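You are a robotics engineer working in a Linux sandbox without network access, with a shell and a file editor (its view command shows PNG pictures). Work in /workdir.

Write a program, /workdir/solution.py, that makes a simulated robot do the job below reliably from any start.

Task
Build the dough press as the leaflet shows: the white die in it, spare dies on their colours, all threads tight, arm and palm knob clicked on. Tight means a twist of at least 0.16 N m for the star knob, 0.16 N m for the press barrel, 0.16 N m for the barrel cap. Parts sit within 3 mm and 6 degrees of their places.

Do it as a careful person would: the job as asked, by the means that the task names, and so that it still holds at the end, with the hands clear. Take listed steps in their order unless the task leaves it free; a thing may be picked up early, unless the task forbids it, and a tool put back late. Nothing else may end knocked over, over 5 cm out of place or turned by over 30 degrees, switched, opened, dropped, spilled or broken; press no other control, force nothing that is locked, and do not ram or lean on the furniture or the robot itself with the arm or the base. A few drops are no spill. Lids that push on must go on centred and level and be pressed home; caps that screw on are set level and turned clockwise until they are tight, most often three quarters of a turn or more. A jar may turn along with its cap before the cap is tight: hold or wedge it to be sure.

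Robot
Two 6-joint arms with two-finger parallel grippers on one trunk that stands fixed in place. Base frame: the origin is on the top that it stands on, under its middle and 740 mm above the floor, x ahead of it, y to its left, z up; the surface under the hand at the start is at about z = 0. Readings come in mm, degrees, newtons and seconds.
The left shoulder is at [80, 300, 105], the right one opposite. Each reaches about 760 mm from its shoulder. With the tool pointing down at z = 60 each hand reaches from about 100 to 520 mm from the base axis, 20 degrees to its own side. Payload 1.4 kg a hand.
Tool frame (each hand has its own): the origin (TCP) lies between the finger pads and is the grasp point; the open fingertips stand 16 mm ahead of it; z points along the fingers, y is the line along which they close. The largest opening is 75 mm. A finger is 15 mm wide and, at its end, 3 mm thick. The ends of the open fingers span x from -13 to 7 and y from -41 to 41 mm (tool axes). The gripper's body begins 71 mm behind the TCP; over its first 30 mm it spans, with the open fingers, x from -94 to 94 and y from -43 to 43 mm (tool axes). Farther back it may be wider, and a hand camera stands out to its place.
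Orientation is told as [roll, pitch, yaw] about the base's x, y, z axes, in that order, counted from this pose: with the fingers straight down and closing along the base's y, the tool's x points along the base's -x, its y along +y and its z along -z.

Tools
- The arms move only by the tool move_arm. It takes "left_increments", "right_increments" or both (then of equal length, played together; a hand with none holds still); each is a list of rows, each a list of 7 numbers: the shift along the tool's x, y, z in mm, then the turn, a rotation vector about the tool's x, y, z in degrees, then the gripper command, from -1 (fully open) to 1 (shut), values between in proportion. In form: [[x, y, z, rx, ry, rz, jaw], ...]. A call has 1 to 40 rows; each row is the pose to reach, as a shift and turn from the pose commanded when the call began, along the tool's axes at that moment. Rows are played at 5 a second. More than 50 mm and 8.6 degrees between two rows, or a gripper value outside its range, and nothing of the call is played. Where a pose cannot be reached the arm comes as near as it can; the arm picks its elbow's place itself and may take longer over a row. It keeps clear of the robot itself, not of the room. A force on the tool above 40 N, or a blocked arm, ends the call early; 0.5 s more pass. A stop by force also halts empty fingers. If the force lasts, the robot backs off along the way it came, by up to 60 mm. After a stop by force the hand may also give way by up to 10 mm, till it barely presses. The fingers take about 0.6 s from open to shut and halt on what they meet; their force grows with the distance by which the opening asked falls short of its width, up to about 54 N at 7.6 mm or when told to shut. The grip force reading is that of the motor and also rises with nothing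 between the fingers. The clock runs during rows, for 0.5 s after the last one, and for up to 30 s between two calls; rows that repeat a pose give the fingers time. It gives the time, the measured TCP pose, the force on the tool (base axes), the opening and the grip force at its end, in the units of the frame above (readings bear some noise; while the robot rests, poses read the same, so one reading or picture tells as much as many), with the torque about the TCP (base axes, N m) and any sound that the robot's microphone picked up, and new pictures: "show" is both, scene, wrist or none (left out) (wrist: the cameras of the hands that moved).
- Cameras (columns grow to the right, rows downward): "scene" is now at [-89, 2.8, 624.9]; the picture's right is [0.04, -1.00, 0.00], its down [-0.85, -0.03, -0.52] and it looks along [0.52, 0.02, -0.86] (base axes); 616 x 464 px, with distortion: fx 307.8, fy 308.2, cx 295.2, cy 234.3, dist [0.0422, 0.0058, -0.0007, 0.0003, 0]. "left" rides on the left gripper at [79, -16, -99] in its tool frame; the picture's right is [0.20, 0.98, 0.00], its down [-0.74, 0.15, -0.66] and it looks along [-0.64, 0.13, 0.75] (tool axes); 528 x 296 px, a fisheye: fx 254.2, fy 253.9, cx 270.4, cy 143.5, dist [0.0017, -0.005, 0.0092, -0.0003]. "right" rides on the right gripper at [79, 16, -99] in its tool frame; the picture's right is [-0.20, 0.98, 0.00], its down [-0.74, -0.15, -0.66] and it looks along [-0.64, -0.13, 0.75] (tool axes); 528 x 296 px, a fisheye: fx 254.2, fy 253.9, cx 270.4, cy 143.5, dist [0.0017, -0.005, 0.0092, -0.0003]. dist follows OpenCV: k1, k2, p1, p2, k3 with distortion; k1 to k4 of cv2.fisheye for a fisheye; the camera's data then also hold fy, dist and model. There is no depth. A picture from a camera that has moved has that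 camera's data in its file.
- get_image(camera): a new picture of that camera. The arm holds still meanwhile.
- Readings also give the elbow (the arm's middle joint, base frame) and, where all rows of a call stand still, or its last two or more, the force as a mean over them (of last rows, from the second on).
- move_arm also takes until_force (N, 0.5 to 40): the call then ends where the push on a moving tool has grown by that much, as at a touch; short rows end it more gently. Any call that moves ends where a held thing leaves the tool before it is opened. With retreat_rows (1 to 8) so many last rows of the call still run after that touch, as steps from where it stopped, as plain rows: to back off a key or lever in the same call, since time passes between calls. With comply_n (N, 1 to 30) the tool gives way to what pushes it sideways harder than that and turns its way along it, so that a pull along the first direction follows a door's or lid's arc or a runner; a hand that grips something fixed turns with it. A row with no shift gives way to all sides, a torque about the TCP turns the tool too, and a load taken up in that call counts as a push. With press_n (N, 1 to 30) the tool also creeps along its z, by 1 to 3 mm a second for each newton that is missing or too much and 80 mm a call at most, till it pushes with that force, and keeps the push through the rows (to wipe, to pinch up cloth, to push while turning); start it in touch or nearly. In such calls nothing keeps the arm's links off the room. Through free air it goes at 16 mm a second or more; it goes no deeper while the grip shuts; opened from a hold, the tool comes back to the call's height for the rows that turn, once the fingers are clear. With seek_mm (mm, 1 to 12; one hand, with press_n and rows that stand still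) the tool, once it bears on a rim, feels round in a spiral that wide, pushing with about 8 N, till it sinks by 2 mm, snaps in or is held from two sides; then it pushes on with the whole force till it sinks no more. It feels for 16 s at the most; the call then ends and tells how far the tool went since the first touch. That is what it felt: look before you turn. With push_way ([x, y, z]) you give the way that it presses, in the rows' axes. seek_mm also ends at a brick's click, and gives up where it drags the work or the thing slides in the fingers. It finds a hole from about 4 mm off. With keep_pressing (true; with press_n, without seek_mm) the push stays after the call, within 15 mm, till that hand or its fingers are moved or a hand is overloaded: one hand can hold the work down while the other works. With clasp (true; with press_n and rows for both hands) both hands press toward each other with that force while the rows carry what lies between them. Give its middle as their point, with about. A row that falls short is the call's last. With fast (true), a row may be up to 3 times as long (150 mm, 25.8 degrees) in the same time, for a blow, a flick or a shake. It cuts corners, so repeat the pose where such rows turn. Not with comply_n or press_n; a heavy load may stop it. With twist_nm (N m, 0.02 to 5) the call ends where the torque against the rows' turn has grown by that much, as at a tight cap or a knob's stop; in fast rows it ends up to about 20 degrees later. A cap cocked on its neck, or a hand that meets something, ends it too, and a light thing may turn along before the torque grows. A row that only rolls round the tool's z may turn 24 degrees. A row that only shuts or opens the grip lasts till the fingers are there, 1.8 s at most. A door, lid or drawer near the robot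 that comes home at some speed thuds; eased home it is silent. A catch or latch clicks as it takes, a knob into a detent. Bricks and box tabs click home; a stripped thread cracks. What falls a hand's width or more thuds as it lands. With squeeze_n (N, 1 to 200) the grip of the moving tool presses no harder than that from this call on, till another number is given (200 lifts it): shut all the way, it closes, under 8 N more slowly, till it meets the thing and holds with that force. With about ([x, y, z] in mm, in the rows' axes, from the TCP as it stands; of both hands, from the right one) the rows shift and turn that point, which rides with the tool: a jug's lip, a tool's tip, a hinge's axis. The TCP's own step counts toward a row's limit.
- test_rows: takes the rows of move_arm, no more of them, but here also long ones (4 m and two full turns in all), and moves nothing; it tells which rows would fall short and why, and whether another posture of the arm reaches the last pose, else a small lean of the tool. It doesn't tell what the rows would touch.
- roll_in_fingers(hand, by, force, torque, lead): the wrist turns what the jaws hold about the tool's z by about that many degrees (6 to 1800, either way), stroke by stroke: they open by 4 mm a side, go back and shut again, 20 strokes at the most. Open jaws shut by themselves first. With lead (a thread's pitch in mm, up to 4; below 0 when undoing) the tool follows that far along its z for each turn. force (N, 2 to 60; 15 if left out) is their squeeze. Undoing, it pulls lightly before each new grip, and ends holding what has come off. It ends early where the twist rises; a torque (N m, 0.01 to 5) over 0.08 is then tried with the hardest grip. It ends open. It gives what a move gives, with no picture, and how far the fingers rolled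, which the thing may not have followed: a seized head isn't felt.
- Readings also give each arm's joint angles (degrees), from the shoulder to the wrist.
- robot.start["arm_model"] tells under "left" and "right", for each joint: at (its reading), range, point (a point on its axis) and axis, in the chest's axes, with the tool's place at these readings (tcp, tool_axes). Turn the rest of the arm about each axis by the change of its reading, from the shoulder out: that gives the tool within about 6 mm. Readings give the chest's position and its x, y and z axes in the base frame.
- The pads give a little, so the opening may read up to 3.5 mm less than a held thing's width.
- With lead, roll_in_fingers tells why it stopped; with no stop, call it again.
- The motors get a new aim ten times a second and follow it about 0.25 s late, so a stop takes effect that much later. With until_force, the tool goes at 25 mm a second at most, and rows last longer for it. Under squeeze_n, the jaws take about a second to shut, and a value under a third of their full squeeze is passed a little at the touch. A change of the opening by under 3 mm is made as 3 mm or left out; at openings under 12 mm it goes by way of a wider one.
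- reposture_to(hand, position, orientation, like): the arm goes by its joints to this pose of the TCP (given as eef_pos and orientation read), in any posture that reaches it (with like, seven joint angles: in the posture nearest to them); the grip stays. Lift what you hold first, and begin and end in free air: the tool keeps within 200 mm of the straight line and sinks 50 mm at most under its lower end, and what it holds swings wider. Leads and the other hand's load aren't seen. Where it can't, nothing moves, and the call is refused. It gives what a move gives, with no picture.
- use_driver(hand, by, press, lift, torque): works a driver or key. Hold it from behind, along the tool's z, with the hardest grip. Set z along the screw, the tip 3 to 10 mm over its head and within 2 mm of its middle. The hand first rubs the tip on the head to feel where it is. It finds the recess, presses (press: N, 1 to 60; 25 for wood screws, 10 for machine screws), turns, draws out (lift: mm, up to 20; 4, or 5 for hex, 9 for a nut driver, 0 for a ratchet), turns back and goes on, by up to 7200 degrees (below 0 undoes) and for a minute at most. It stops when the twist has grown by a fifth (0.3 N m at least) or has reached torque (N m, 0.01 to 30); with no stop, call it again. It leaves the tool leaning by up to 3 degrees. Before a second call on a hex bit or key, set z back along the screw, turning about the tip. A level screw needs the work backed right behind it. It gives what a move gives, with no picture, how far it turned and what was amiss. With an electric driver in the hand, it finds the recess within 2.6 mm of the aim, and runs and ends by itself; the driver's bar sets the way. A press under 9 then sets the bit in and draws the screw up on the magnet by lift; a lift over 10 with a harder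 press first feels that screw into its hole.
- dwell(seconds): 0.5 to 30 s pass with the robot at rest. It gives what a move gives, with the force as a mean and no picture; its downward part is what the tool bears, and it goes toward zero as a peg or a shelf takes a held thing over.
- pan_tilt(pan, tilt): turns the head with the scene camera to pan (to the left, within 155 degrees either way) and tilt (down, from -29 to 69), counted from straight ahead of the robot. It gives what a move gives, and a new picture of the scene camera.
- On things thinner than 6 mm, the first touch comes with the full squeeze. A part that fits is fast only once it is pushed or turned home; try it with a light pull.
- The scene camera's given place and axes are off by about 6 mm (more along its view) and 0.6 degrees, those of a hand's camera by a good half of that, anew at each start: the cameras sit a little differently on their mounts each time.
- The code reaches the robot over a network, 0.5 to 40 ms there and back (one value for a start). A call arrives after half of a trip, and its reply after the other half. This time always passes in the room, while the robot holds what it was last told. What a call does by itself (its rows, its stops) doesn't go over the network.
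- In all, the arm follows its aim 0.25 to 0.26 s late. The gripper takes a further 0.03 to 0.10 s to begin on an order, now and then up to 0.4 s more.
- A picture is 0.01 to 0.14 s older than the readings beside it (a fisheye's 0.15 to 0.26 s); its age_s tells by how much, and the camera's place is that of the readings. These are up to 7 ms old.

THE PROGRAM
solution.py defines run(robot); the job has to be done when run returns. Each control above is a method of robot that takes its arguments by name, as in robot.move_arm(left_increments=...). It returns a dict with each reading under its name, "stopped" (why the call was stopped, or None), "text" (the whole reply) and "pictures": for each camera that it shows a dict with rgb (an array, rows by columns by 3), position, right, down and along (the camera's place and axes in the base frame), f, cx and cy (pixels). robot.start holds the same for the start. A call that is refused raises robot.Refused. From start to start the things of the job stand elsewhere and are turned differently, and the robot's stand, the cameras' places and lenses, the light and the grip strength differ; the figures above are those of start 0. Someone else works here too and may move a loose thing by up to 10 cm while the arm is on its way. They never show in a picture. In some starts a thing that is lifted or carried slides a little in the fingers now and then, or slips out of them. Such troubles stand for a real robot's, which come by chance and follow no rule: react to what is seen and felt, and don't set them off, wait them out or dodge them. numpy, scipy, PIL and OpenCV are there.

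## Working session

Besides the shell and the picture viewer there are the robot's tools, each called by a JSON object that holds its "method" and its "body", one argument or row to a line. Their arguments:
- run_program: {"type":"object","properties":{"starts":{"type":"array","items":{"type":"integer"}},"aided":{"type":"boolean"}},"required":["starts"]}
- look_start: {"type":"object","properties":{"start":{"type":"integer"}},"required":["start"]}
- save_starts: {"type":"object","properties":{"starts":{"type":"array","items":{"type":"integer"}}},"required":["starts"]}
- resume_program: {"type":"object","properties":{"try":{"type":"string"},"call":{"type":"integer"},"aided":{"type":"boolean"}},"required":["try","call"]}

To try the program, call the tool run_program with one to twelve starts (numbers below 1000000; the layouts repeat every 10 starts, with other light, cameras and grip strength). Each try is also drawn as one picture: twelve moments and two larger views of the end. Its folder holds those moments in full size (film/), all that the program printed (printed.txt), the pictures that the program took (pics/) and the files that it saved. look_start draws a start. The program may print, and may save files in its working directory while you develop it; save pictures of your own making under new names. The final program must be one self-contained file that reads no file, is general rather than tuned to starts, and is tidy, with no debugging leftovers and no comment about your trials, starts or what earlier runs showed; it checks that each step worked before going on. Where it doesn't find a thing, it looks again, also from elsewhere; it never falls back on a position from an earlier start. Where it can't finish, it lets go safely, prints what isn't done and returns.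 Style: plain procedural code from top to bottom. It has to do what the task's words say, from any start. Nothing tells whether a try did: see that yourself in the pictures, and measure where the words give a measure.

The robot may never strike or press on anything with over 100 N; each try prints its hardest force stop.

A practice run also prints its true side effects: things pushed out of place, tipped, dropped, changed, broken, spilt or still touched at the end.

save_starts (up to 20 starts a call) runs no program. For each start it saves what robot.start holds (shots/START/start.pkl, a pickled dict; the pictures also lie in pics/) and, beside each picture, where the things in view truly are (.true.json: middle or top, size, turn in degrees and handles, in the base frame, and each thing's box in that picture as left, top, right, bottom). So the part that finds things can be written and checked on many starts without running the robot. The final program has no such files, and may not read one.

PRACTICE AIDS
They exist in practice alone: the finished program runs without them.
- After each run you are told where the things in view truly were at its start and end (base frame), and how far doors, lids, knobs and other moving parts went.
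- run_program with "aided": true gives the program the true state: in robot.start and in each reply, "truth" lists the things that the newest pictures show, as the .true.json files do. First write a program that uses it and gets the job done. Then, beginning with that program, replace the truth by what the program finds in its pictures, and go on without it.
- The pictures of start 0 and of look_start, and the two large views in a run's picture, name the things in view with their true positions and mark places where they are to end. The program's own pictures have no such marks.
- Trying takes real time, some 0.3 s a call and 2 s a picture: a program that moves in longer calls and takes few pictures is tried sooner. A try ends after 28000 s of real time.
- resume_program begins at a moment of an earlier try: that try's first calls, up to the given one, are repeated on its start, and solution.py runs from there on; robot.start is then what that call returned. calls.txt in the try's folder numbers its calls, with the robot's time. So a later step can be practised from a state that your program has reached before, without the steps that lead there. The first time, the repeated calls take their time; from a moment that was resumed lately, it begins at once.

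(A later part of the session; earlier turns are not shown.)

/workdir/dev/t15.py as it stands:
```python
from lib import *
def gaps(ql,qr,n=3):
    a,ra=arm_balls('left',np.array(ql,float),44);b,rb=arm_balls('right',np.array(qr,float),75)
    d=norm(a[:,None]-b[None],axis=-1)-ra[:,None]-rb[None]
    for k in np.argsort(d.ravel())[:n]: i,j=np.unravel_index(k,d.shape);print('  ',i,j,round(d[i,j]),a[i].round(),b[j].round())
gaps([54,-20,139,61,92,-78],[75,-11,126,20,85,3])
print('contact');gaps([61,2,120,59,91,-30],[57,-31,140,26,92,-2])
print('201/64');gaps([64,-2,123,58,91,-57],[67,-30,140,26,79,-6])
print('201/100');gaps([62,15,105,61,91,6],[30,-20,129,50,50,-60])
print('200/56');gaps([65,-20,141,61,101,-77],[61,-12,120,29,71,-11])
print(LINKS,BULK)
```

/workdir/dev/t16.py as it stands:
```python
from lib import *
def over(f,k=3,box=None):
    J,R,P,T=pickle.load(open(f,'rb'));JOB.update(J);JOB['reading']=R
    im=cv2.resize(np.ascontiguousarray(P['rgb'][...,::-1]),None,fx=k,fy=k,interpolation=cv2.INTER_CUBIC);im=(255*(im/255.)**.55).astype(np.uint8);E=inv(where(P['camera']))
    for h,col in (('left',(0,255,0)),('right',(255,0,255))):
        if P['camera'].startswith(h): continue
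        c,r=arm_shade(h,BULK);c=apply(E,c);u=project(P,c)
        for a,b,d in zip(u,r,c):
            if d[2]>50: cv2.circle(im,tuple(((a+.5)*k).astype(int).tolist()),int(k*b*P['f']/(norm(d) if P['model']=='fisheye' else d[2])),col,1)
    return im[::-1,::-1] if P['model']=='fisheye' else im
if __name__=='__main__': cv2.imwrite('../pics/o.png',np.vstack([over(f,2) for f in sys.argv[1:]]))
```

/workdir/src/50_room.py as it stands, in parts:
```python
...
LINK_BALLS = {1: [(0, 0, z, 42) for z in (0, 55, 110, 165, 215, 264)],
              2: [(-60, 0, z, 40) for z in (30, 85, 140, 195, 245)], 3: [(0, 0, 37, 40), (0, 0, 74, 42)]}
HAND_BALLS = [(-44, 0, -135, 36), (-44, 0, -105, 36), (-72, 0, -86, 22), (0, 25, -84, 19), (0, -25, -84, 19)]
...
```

View /workdir/pics/o.png

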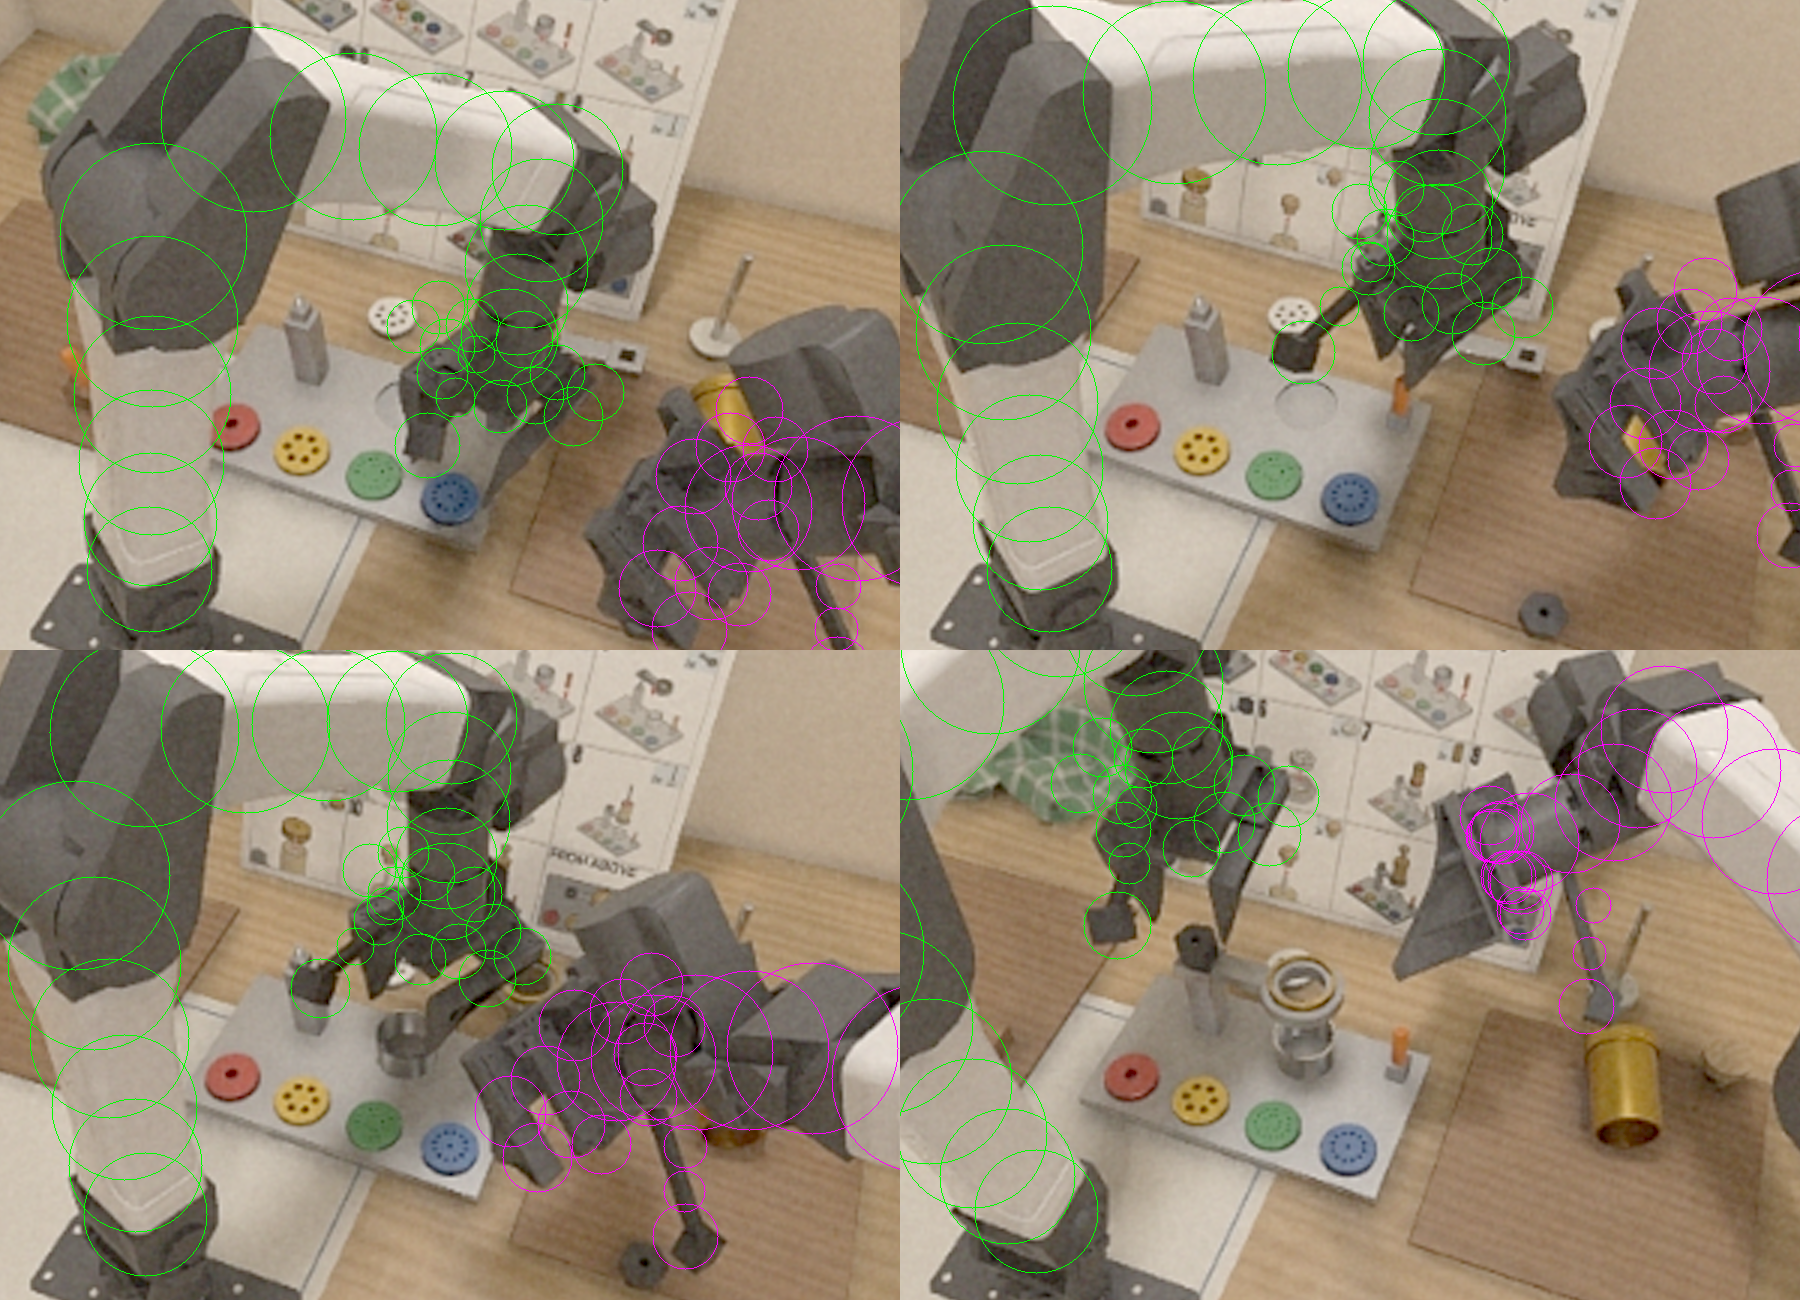

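```bash
cd /workdir; python3 - <<'EOF'
s=open('src/50_room.py').read()
s=s.replace('''2: [(-60, 0, z, 40) for z in (30, 85, 140, 195, 245)], 3: [(0, 0, 37, 40), (0, 0, 74, 42)]}''','''2: [(-60, 0, z, 40) for z in (30, 85, 140, 195, 245)] + [(-42, 0, 0, 48)],
              3: [(0, 0, 37, 40), (0, 0, 74, 40), (-38, 0, 40, 34), (-60, 0, 72, 42)]}''')
open('src/50_room.py','w').write(s)
EOF
cd dev; python3 t15.py;  python3 - <<'EOF'
from t16 import *
R='../runs/019_start202/'
ims=[over(R+'v%03d.pkl'%n,3)[100:750,450:1500] for n in (234,260,481,125)]
cv2.imwrite('../pics/o.png',cv2.resize(np.vstack([np.hstack(ims[:2]),np.hstack(ims[2:])]),None,fx=.75,fy=.75))
EOF
```

```text
   15 18 30 [197. 111. 215.] [144.  35. 226.]
   15 22 34 [197. 111. 215.] [178.  17. 212.]
   15 53 34 [197. 111. 215.] [187.  29. 183.]
contact
   15 18 30 [219.  14. 217.] [205. -80. 219.]
   15 23 33 [219.  14. 217.] [168. -68. 207.]
   15 42 35 [219.  14. 217.] [169. -51. 178.]
201/64
   15 18 21 [197.  19. 223.] [147. -50. 216.]
   15 22 26 [197.  19. 223.] [181. -67. 204.]
   15 21 32 [197.  19. 223.] [213. -73. 202.]
201/100
   15 18 15 [243. -44. 216.] [ 230. -121.  223.]
   15 22 24 [243. -44. 216.] [ 269. -126.  214.]
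   15 53 27 [243. -44. 216.] [ 277. -111.  185.]
200/56
   15 39 16 [156.  93. 204.] [148.  30. 189.]
   15 42 19 [156.  93. 204.] [146.  22. 222.]
   15 37 21 [156.  93. 204.] [150.  35. 169.]
16 32
```

View /workdir/pics/o.png

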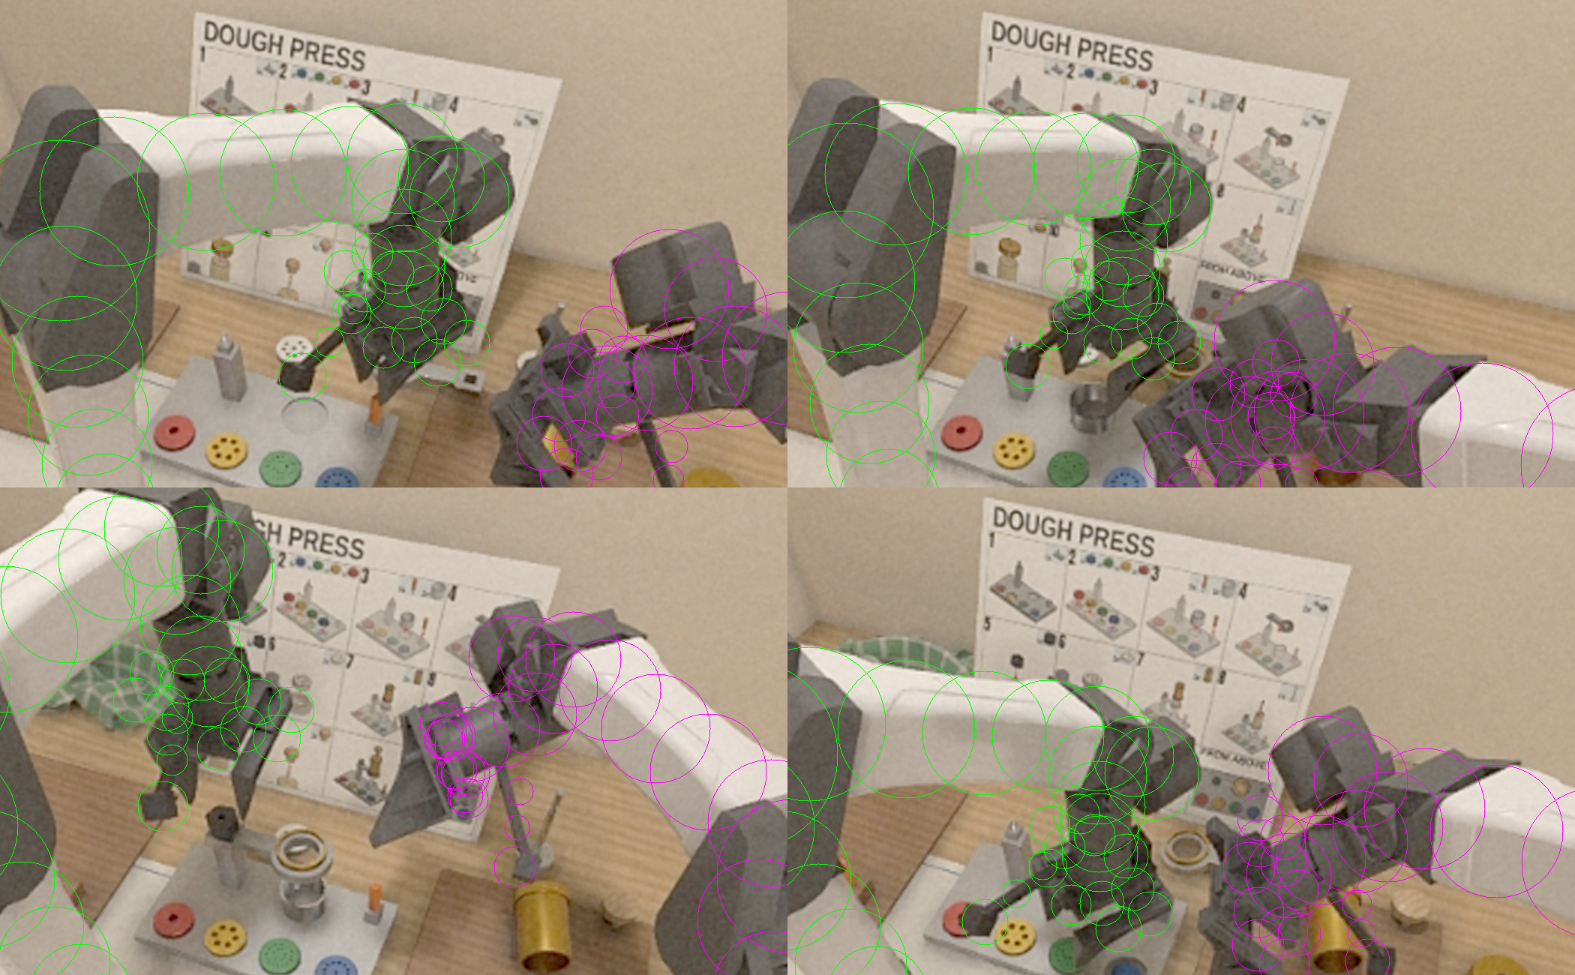

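```bash
cd /workdir/runs; sed -n '/SNAP red/,/TROUBLE/p' 019_start203/log.txt | head -75 | cut -c1-200 | grep -v "move l\|spot stand"
```

```text
[16 39s] SNAP red die
[16 39s] >> plan red die
[16 39s] << plan red die ('left', 0, 46, None)
[16 39s] >> grasp red die left .
[18 46s] spot red die left  True m 0.71 n 71 s 0.9 d [ 1.8  1.6 -0.4  0.9  1.   0. ] err [-1.1  5.9 -0.4] tilt 1/0
[23 52s] << grasp red die left . True
[24 54s] >> line_up red die left
[25 58s] >> watch right . . left camera
[26 63s]    move r 17 {'fast': True} [152.2  53.6  93.3] e [ 76.  -6. 124.  20.  95.  10.] F [1.0, 0.5, 2.3] [0.06, 0.02, 0.07] op 74.9 
[26 63s] << watch right . . left camera True
[27 63s] spot red die left  True m 0.66 n 59 s 0.2 d [-0.1  0.8  0.3  0.5  0.  -0. ] err [-1.3  4.1 -0.2] tilt 1/1
[28 63s] spot red die right True m 0.79 n 49 s 0.5 d [ 0.1  0.3  0.1 -0.2 -0.3 -0. ] err [-1.3  4.1 -0.1] tilt 1/1
[28 63s]   == STUDY red die [-2.8 -3.2 19.5] tilt [ 0.3 -0.6] sd [0.41, 0.46, 0.4] red die c=[233.0, 192.0, 38.0] yaw -114.0 tilt 1 (call 28)
[28 63s] << line_up red die left 40.0
[28 63s] >> feel_in red die left 40.0 4 1.3
[29 66s]       want [ 0. -0.  7.] got [1.  1.9 5.7] tilt [ 0.1 -0.3] f 0 lead [-0.6  0.9  0.4 -0.4 -0.6 -0.9]
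[30 66s] spot red die left  True m 0.71 n 59 s 0.1 d [ 0.1 -0.1 -0.1  0.1  0.1 -0. ] err [-2.   4.3 -0.9] tilt 0/1
[31 66s] spot red die right True m 0.74 n 49 s 0.1 d [ 0.1  0.   0.   0.   0.1 -0. ] err [-1.9  4.3 -0.9] tilt 0/1
[31 66s]   == STUDY red die [1.4 1.8 5.8] tilt [ 0.2 -0.3] sd [0.36, 0.39, 0.32] red die c=[239.0, 188.0, 25.0] yaw -114.0 tilt 1 (call 31)
[32 67s]       want [-0. -0.  6.] got [1.  0.8 5.8] tilt [-0.1  0. ] f 0 lead [-0.5 -0.8  0.5  0.8 -0.5 -0.9]
[33 68s]       want [-0. -0.  6.] got [ 0.1 -0.1  6.5] tilt [-0.1  0.1] f 0 lead [-0.5 -0.7  0.6  0.6  0.6 -0.7]
[34 71s]       want [-0.  -0.  -0.5] got [ 0.3 -0.9  4.1] tilt [-0.1  0.1] f [ 0.   0.  -0.3] lead [-0.1  1.4  1.2 -1.8  0.6  0.3]
[35 71s] spot red die left  True m 0.68 n 57 s 0.1 d [ 0.1 -0.  -0.1  0.1 -0.   0. ] err [-1.6  3.6 -0.9] tilt 0/1
[36 71s] spot red die right True m 0.65 n 49 s 0.8 d [ 0.2  0.  -0.1  0.   0.1 -0. ] err [-1.4  3.5 -1. ] tilt 0/1
[36 71s]   == STUDY red die [ 0.  -0.5  3.7] tilt [0.1 0.1] sd [0.33, 0.35, 0.3] red die c=[236.0, 190.0, 23.0] yaw -114.0 tilt 1 (call 36)
[37 73s]       want [ 0.  -0.   1.7] got [-0.5  0.8  3.3] tilt [ 0.1 -0.1] f [ 0.8  0.1 -1. ] lead [-0.4  1.5  1.5 -2.5  0.9  0.2]
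[38 73s] spot red die right True m 0.75 n 49 s 0.2 d [-0.  -0.   0.1  0.1 -0.1  0. ] err [-1.2  4.2 -1.3] tilt 0/1
[38 73s]   == STUDY red die [-0.6  0.8  3.4] tilt [ 0.1 -0.3] sd [0.39, 0.44, 0.32] red die c=[237.0, 190.0, 23.0] yaw -114.0 tilt 1 (call 38)
[39 75s]       want [-1.2  0.8  1.4] got [-0.5  1.2  3.4] tilt [ 0.  -0.2] f [-0.   0.7 -1. ] lead [-0.7  1.6  2.1 -1.3 -0.2 -0.9]
[40 75s] spot red die right True m 0.74 n 49 s 0.1 d [-0.  -0.   0.1 -0.1 -0.1  0. ] err [-0.8  4.3 -1.2] tilt 0/2
[40 75s]   == STUDY red die [-0.5  1.2  3.4] tilt [-0.1 -0.2] sd [0.42, 0.52, 0.34] red die c=[237.0, 190.0, 23.0] yaw -114.0 tilt 2 (call 40)
[41 77s]       want [ 1.2 -0.8  1.4] got [-1.   0.6  3.4] tilt [-0.1 -0.1] f [-0.6 -0.5 -1. ] lead [ 0.5  2.   1.7 -1.8 -1.4  0.8]
[42 77s] spot red die right True m 0.75 n 49 s 0.3 d [ 0.2 -0.1 -0.2  0.1 -0.1 -0. ] err [-1.2  4.6 -1.3] tilt 0/2
[42 77s]   == STUDY red die [-0.9  0.7  3.3] tilt [-0.1 -0.2] sd [0.44, 0.63, 0.35] red die c=[237.0, 190.0, 23.0] yaw -114.0 tilt 2 (call 42)
[43 80s]       want [-0.8  1.4  1.3] got [-0.7  0.4  3.1] tilt [ 0.  -0.2] f [ 1.2 -0.  -1. ] lead [-0.5  2.2  1.5 -3.  -0.1 -1.2]
[44 80s] spot red die left  True m 0.67 n 57 s 0.1 d [-0.   0.1 -0.   0.  -0.1 -0. ] err [-1.5  4.3 -1.3] tilt 0/2
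[45 80s] spot red die right True m 0.74 n 49 s 0.1 d [ 0.   0.1  0.1  0.1  0.1 -0. ] err [-1.4  4.3 -1.2] tilt 0/2
[45 80s]   == STUDY red die [-0.6  0.5  3.4] tilt [-0.1 -0.3] sd [0.3, 0.33, 0.28] red die c=[237.0, 190.0, 23.0] yaw -114.0 tilt 2 (call 45)
[46 82s]       want [ 2.  -0.5  1.4] got [1.8 1.5 3.9] tilt [ 0.1 -0.1] f [-0.4 -1.3 -1. ] lead [ 0.3  1.6 -0.4 -2.8 -2.  -0.2]
[47 82s] spot red die right True m 0.65 n 49 s 0.1 d [ 0.1  0.   0.  -0.1  0.1 -0. ] err [-1.2  4.  -0.7] tilt 0/1
[47 82s]   == STUDY red die [1.8 1.5 3.9] tilt [0.1 0. ] sd [0.47, 0.48, 0.34] red die c=[238.0, 188.0, 23.0] yaw -113.0 tilt 1 (call 47)
[48 84s]       want [-2.   0.5  1.9] got [1.2 2.4 4.2] tilt [-0.5 -0.4] f [-0.4  1.4 -1. ] lead [-0.5 -0.3  1.4  0.1 -0.1 -0.7]
[49 84s] spot red die right True m 0.72 n 49 s 0.5 d [-0.3 -0.2 -0.1  0.1 -0.1  0. ] err [-0.7  3.7 -0.6] tilt 1/2
[49 84s]   == STUDY red die [1.1 2.1 4.1] tilt [-0.6 -0.5] sd [0.47, 0.51, 0.34] red die c=[238.0, 189.0, 23.0] yaw -114.0 tilt 2 (call 49)
```

```bash
cd /workdir; wc -l src/*.py dev/*.py; ls runs | tail -20
```

```text
   129 src/10_geometry.py
   161 src/20_shapes.py
   171 src/30_vision.py
   160 src/40_belief.py
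    71 src/45_look.py
   251 src/47_find.py
   108 src/50_room.py
   134 src/55_motion.py
   156 src/60_plan.py
   114 src/65_seek.py
   254 src/70_handle.py
   111 src/80_run.py
    23 dev/an3.py
    31 dev/an4.py
   115 dev/base.py
    10 dev/build.py
    35 dev/c1.py
    40 dev/c2.py
    25 dev/c3.py
    29 dev/c4.py
    12 dev/c5.py
     6 dev/crop.py
    14 dev/data.py
    30 dev/ds.py
    17 dev/e1.py
    19 dev/e2.py
    41 dev/e3.py
    57 dev/e4.py
     2 dev/f1.py
    55 dev/geo1.py
    17 dev/geo2.py
    51 dev/geo3.py
    13 dev/geo4.py
    43 dev/geo5.py
   107 dev/hooks.py
    34 dev/lib.py
    19 dev/mont.py
    16 dev/parts.py
    83 dev/sim.py
    20 dev/t1.py
    13 dev/t10.py
     7 dev/t11.py
    13 dev/t12.py
    12 dev/t13.py
    23 dev/t14.py
    11 dev/t15.py
    11 dev/t16.py
    14 dev/t2.py
    15 dev/t3.py
    18 dev/t4.py
    10 dev/t5.py
    12 dev/t6.py
    17 dev/t7.py
    30 dev/t8.py
    16 dev/t9.py
   240 dev/vis.py
    31 dev/x1.py
    36 dev/x2.py
    32 dev/x3.py
    22 dev/x4.py
    24 dev/x5.py
     8 dev/zoom.py
  3399 total
008_start27
008_start28
008_start29
009_start10
010_start10
010_start11
010_start13
010_start17
011_start11
012_start11
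013_start11
014_start11
015_start11
016_start11
017_start34
017_start36
019_start200
019_start201
019_start202
019_start203
```

```bash
cd /workdir; cat src/10_geometry.py src/20_shapes.py
```

```text
"""Builds the dough press: the left hand assembles, the right hand passes parts over.

Lengths are in mm, angles in degrees, poses are 4 x 4 matrices in the base frame.
"""
import itertools

import cv2
import numpy as np
from numpy.linalg import inv, norm
from scipy.spatial import ConvexHull, cKDTree
from scipy.spatial.transform import Rotation

JOB = {}


# ---------------------------------------------------------------- poses

def shift(x=0.0, y=0.0, z=0.0):
    x, y, z = np.broadcast_arrays(x, y, z)
    T = np.tile(np.eye(4), x.shape + (1, 1))
    T[..., 0, 3], T[..., 1, 3], T[..., 2, 3] = x, y, z
    return T


def turn(axis, degrees):
    i = ('xyz'.index(axis) + 1) % 3
    j = (i + 1) % 3
    a = np.radians(degrees)
    T = np.tile(np.eye(4), np.shape(a) + (1, 1))
    T[..., i, i] = T[..., j, j] = np.cos(a)
    T[..., j, i], T[..., i, j] = np.sin(a), -np.sin(a)
    return T


def apply(T, points):
    return points @ np.swapaxes(T[..., :3, :3], -1, -2) + T[..., None, :3, 3]


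def unit(v):
    return v / np.maximum(norm(v, axis=-1, keepdims=True), 1e-9)


def angle(y, x):
    return np.degrees(np.arctan2(y, x))


def twist(v):
    """The pose given by a shift and a rotation vector."""
    v = np.asarray(v, float)
    T = shift(v[..., 0], v[..., 1], v[..., 2])
    T[..., :3, :3] = Rotation.from_rotvec(v[..., 3:], degrees=True).as_matrix()
    return T


def untwist(T):
    return np.concatenate([T[..., :3, 3], Rotation.from_matrix(T[..., :3, :3]).as_rotvec(degrees=True)], -1)


def adjoint(T):
    """Carries a small twist in the frame T over to the frame that T is given in."""
    A = np.zeros((6, 6))
    A[:3, :3] = A[3:, 3:] = T[:3, :3]
    A[:3, 3:] = np.radians(np.cross(T[:3, 3], T[:3, :3].T).T)
    return A


def spread(mm, degrees):
    return np.diag(np.r_[np.broadcast_to(mm, 3), np.broadcast_to(degrees, 3)] ** 2.0)


def lean(T):
    """The angle between a pose's z axis and the vertical."""
    return angle(np.hypot(T[..., 0, 2], T[..., 1, 2]), T[..., 2, 2])


DOWN = np.diag([-1.0, 1.0, -1.0, 1.0])


# ---------------------------------------------------------------- arm kinematics

SIDE = {'left': 1.0, 'right': -1.0}
SHOULDER, UPPER_ARM, FOREARM, FOREARM_RISE, WRIST, PALM, FINGER_OFFSET = 20.0, 264.0, 245.0, 60.0, 74.0, 166.1, 44.3
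LOWEST = np.array([-95.0, -60.0, 26.0, -80.0, 15.0, -112.0])
HIGHEST = np.array([125.0, 105.0, 165.0, 83.0, 165.0, 112.0])


def link_frames(hand, q):
    """The frames of the six joints and of the tool."""
    s, q = SIDE[hand], np.asarray(q, float)
    steps = (shift(60, 300 * s, 105) @ turn('z', -s * q[..., 0]), shift(SHOULDER) @ turn('y', q[..., 1]),
             shift(z=UPPER_ARM) @ turn('y', q[..., 2]), shift(-FOREARM_RISE, 0, FOREARM) @ turn('y', q[..., 3]),
             shift(z=WRIST) @ turn('x', s * (90 - q[..., 4])), turn('z', -s * q[..., 5]), shift(FINGER_OFFSET, 0, PALM))
    return list(itertools.accumulate(steps, np.matmul))


def forward(hand, q):
    return link_frames(hand, q)[-1]


def inverse(hand, T):
    """Joint angles for tool poses; the elbow comes out straight where a pose is too far."""
    s = SIDE[hand]
    T = shift(-60, -300 * s, -105) @ T @ shift(-FINGER_OFFSET, 0, -PALM)
    swing = angle(T[..., 1, 3], T[..., 0, 3])
    T = shift(-SHOULDER) @ turn('z', -swing) @ T
    pitch = angle(T[..., 0, 2], T[..., 2, 2]) % 360
    aside = -np.degrees(np.arcsin(np.clip(T[..., 1, 2], -1, 1)))
    rest = turn('x', -aside) @ turn('y', -pitch) @ T
    x = T[..., 0, 3] - WRIST * np.sin(np.radians(pitch))
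    z = T[..., 2, 3] - WRIST * np.cos(np.radians(pitch))
    length = np.hypot(FOREARM, FOREARM_RISE)
    bend = np.arccos(np.clip((x * x + z * z - UPPER_ARM ** 2 - length ** 2) / (2 * UPPER_ARM * length), -1, 1))
    upper = angle(x, z) - angle(length * np.sin(bend), UPPER_ARM + length * np.cos(bend))
    elbow = np.degrees(bend) + angle(FOREARM_RISE, FOREARM)
    return np.stack([-s * swing, upper, elbow, pitch - upper - elbow, 90 - s * aside,
                     -s * angle(rest[..., 1, 0], rest[..., 0, 0])], -1)


def joint_twists(hand, q):
    """The tool's twist in the base frame per degree of each joint, and each joint's lever to the hand's weight."""
    frames = link_frames(hand, q)
    s = SIDE[hand]
    axes = np.array([F[:3, k] * sign for F, k, sign in zip(frames, (2, 1, 1, 1, 0, 2), (-s, 1, 1, 1, -s, -s))])
    points = np.array([F[:3, 3] for F in frames[:6]])
    weight = apply(frames[-1], np.array([[-20.0, 0, -85]]))
    levers = (axes * np.cross(weight - points, [0, 0, -0.001])).sum(1)
    return np.c_[np.radians(np.cross(points, axes)), axes].T, levers


# ---------------------------------------------------------------- shapes
# A shape has edges (point, direction, radius of rounding, weight) to match with pictures, and convex solids
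# (sign, planes, cylinder) that hide things and are in the way.

def ring(r, z, x=0.0, y=0.0, weight=1.0, rounding=0.0):
    a = np.linspace(0, 2 * np.pi, int(max(12, 2.2 * r)), endpoint=False)
    c, s, o = np.cos(a), np.sin(a), np.zeros_like(a)
    r, z = r - abs(rounding), z - rounding
    return np.vstack([np.c_[x + r * c, y + r * s, z + o, -s, c, o, o + k, o + weight] for k in {rounding, -rounding}])


def line(p, q, weight=1.0, radius=0.0, gap=3.0):
    p, q = np.array(p, float), np.array(q, float)
    n = int(max(2, norm(q - p) / gap))
    along = (np.arange(n)[:, None] + 0.5) / n
    return np.c_[p + along * (q - p), np.tile(unit(q - p), (n, 1)), np.full(n, radius), np.full(n, weight)]


def flanks(r, z0, z1, x=0.0, y=0.0, weight=1.0):
    return np.vstack([line((x, y, z0), (x, y, z1), weight, k) for k in (r, -r)])


def corners(a, b, x=0.0, y=0.0):
    return [(x + a, y + b), (x - a, y + b), (x - a, y - b), (x + a, y - b)]


def outline(points, z, weight=1.0, gap=3.0):
    return np.vstack([line((*points[k - 1], z), (*points[k], z), weight, gap=gap) for k in range(len(points))])


def uprights(points, z0, z1, weight=1.0):
    return np.vstack([line((*p, z0), (*p, z1), weight) for p in points])


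def drum(r, z0, z1, x=0.0, y=0.0, sign=1):
    return sign, np.array([[0, 0, 1, -z1], [0, 0, -1, z0]], float), (x, y, r)


def hull(points, sign=1):
    return sign, np.unique(ConvexHull(points).equations.round(6), axis=0), None


def prism(points, z0, z1, sign=1):
    return hull([(*p, z) for p in points for z in (z0, z1)], sign)


def shape(edges, solids):
    edges = np.vstack(edges)
    middle = (edges[:, :3].min(0) + edges[:, :3].max(0)) / 2
    size = (norm(edges[:, :3] - middle, axis=1) + abs(edges[:, 6])).max()
    return {'edges': edges, 'solids': solids, 'middle': middle, 'size': size, 'hides itself': True}


def distance(solids, points):
    """How far points lie outside the solids; below 0 inside."""
    out = np.full(points.shape[:-1], np.inf)
    for sign, planes, cylinder in solids:
        d = (points @ planes[:, :3].T + planes[:, 3]).max(-1)
        if cylinder:
            d = np.maximum(d, np.hypot(points[..., 0] - cylinder[0], points[..., 1] - cylinder[1]) - cylinder[2])
        out = np.minimum(out, d) if sign > 0 else np.maximum(out, -d)
    return out


def blocked(solids, points, eye, grown):
    """Which points the solids, grown by so much, hide from the eye."""
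    way = unit(eye - points)
    probes = []
    for sign, planes, cylinder in solids:
        if sign < 0:
            continue
        slope = way @ planes[:, :3].T + 1e-9
        t = -(points @ planes[:, :3].T + planes[:, 3] - grown) / slope
        near, far = np.where(slope < 0, t, 0.6).max(1), np.where(slope > 0, t, np.inf).min(1)
        if cylinder:
            p, d = points[:, :2] - cylinder[:2], way[:, :2]
            a, b = (d * d).sum(1) + 1e-9, (p * d).sum(1)
            root = np.sqrt(np.maximum(b * b - a * ((p * p).sum(1) - (cylinder[2] + grown) ** 2), 0))
            near, far = np.maximum(near, (-b - root) / a), np.minimum(far, (root - b) / a)
        probes += [np.maximum(near, 0.6) + 0.1, far - 0.1]
    t = np.clip(np.stack(probes, 1), 0.6, norm(eye - points, axis=1, keepdims=True))
    return (distance(solids, points[:, None] + t[..., None] * way[:, None]) < grown).any(1)


POCKETS = {'red die': -99.0, 'yellow die': -33.0, 'green die': 33.0, 'blue die': 99.0}
POCKET_ROW, POST, PRESS_AXIS, PIN_BLOCK = -42.0, (-60.0, 36.0), (30.0, 36.0), (112.0, 45.0)
PLATE_TOP, POCKET_FLOOR, POST_TOP, TENON_TOP, STUD_TOP, BLOCK_TOP = 16.0, 12.0, 93.5, 105.3, 120.0, 38.0


def stand_shape():
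    edges = [outline(corners(134, 74), PLATE_TOP, 0.7, 5), ring(27.1, PLATE_TOP, *PRESS_AXIS),
             ring(2.3, BLOCK_TOP, *PIN_BLOCK), flanks(3.75, TENON_TOP, STUD_TOP - 2, *POST)]
    solids = [prism(corners(134, 74), 0, PLATE_TOP), drum(27.1, POCKET_FLOOR, 30, *PRESS_AXIS, -1)]
    for x in POCKETS.values():
        edges += [ring(16.8, 12.1, x, POCKET_ROW, 2), ring(23.85, PLATE_TOP, x, POCKET_ROW)]
        solids.append(drum(23.85, POCKET_FLOOR, 30, x, POCKET_ROW, -1))
    for place, half, z0, z1 in ((POST, 11.5, PLATE_TOP, POST_TOP), (POST, 6.85, POST_TOP, TENON_TOP),
                                (PIN_BLOCK, 8.85, PLATE_TOP, BLOCK_TOP)):
        square = corners(half, half, *place)
        edges += [uprights(square, z0, z1), outline(square, z1), outline(square, z0, 0.5)]
        solids.append(prism(square, 0, z1))
    return shape(edges, solids + [drum(3.75, 0, STUD_TOP, *POST)])


def arm_shape():
    block, bar = corners(15.8, 15.8), corners(21.5, 10.8, 37.3)
    edges = [ring(26.8, 19.7, 90), ring(23.4, 19.7, 90), ring(26.8, 11.5, 90), ring(33, 11.5, 90), ring(33, 0, 90, 0, 0.5),
             ring(18.7, 14.8, 90), ring(23.4, 14.8, 90, 0, 0.5), ring(18.7, 0, 90, 0, 0.5), outline(block, 11.5, 1.5),
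             outline(block, 0, 0.7), uprights(block, 0, 11.5, 0.5), outline(corners(7.35, 7.35), 11.5, 2, 2.5)]
    edges += [line((15.8, y, z), (59, y, z), weight) for y in (10.8, -10.8) for z, weight in ((11.3, 1.5), (0.5, 0.7))]
    solids = [drum(33, 0, 11.5, 90), drum(26.8, 0, 19.7, 90), prism(block, 0, 11.5), prism(bar, 0.5, 11.3),
              drum(23.4, 14.8, 30, 90, 0, -1), drum(18.7, -1, 30, 90, 0, -1), prism(corners(7.35, 7.35), -1, 30, -1)]
    return shape(edges, solids)


def hand_shape(opening):
    edges, solids = [], [prism(corners(52, 94, -42), -130, -66)]
    for s in (1, -1):
        tip = [(x, y, 15.1) for x in (6.7, -5.9) for y in (0, 2.7)]
        knee = [(7.4, 7.1, -12.6), (9.3, 0, -12.6), (-26.1, 0, -12.6), (-26.1, 5, -12.6)]
        root = [(9, 30, -50), (14.5, 30, -70), (14.5, 0, -70), (-70, 0, -70), (-70, 20, -70)]
        slider = [(x, y, z) for x in (16, -60) for y in (-30, 30) for z in (-60, -70)]
        ends = [(-5.9, 0, 15), (-34.4, 0, -24), (6.7, 2.7, 15.1), (7.4, 7.1, -12.6), (7.4, 18.6, -40), (6.7, 0, 15.1)]
        tip, knee, root, slider, ends = ((np.array(p) + (0, opening / 2, 0)) * (1, s, 1) for p in (tip, knee, root, slider, ends))
        solids += [hull(np.r_[tip, knee]), hull(np.r_[knee, root]), hull(slider)]
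        edges += [line(ends[a], ends[b], gap=2.5) for a, b in ((0, 1), (2, 3), (3, 4), (5, 0), (5, 2))]
    return {**shape(edges, solids), 'size': 400.0, 'hides itself': False}


def leaflet_shape():
    sheet = [(-96, -210, 0), (-96, 210, 0), (38, 210, 265), (38, -210, 265)]
    return shape([line(sheet[k - 1], sheet[k], gap=8) for k in range(4)], [hull(sheet + [(97, -210, 0), (97, 210, 0)])])


HEXAGON = [(18.4 * np.cos(a), 18.4 * np.sin(a)) for a in np.radians(np.arange(0, 360, 60))]
DIE = shape([ring(23, 12, rounding=2), ring(23, 0, weight=0.6, rounding=-2), flanks(23, 2, 10)], [drum(23, 0.6, 11.4)])
BOARD = shape([outline(corners(125, 125), 8, gap=6)], [prism(corners(125, 125), 0, 8)])
SHAPES = {
    'stand': stand_shape(), 'leaflet': leaflet_shape(), 'left board': BOARD, 'right board': BOARD,
    'holder': shape([ring(22, 30), ring(22, 0)], [drum(22, 0, 30)]),
    'red die': DIE, 'yellow die': DIE, 'green die': DIE, 'blue die': DIE, 'white die': DIE,
    'cleaning pin': shape([ring(6.5, 61), ring(6.5, 21.5), flanks(6.5, 21.5, 61), flanks(1.5, 0, 21, weight=0.4)],
                          [drum(6.5, 21.5, 61), drum(1.5, 0, 22)]),
    'drip cup': shape([ring(26, 33), ring(23.9, 33), ring(26, 1, weight=0.5), ring(23.9, 3, weight=0.4), flanks(26, 1, 33)],
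                      [drum(26, 0, 33), drum(23.9, 3, 40, sign=-1)]),
    'press arm': arm_shape(),
    'star knob': shape([outline(HEXAGON, 19, gap=2.5), outline(HEXAGON, 0, 0.7, 2.5), uprights(HEXAGON, 0, 19, 0.4), ring(3.9, 19)],
                       [prism(HEXAGON, 0, 19)]),
    'barrel': shape([ring(30, 0), ring(27.9, 0, weight=0.5), ring(30, 12), flanks(30, 0, 12), flanks(26.5, 12, 85),
                     ring(26.5, 85), ring(24.3, 85, weight=0.7)],
                    [drum(30, 0, 12), drum(26.5, 1, 85), drum(24.3, -1, 90, sign=-1), drum(27.9, -1, 8, sign=-1)]),
    'plunger': shape([ring(23, 10), ring(23, 0, weight=0.5), flanks(23, 0, 10), flanks(4.9, 10, 115), ring(4.9, 115), ring(4.9, 10)],
                     [drum(23, 0, 10), drum(4.9, 0, 115)]),
    'barrel cap': shape([ring(30.2, 16), ring(5.45, 16), ring(30.2, 0, weight=0.6), flanks(30.2, 0, 16)],
                        [drum(30, 0, 16), drum(5.45, -1, 20, sign=-1)]),
    'palm knob': shape([ring(20.1, 17.5), ring(20.1, 29), flanks(20.1, 17.5, 29), ring(14.5, 34, weight=0.4), ring(11.7, 0),
                        flanks(11.7, 0, 17.5)], [drum(20, 17.5, 29), drum(17, 18, 31.5), drum(14.5, 18, 34), drum(11.7, 0, 18)]),
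}
FLAT = ('left board', 'right board', 'holder')
```

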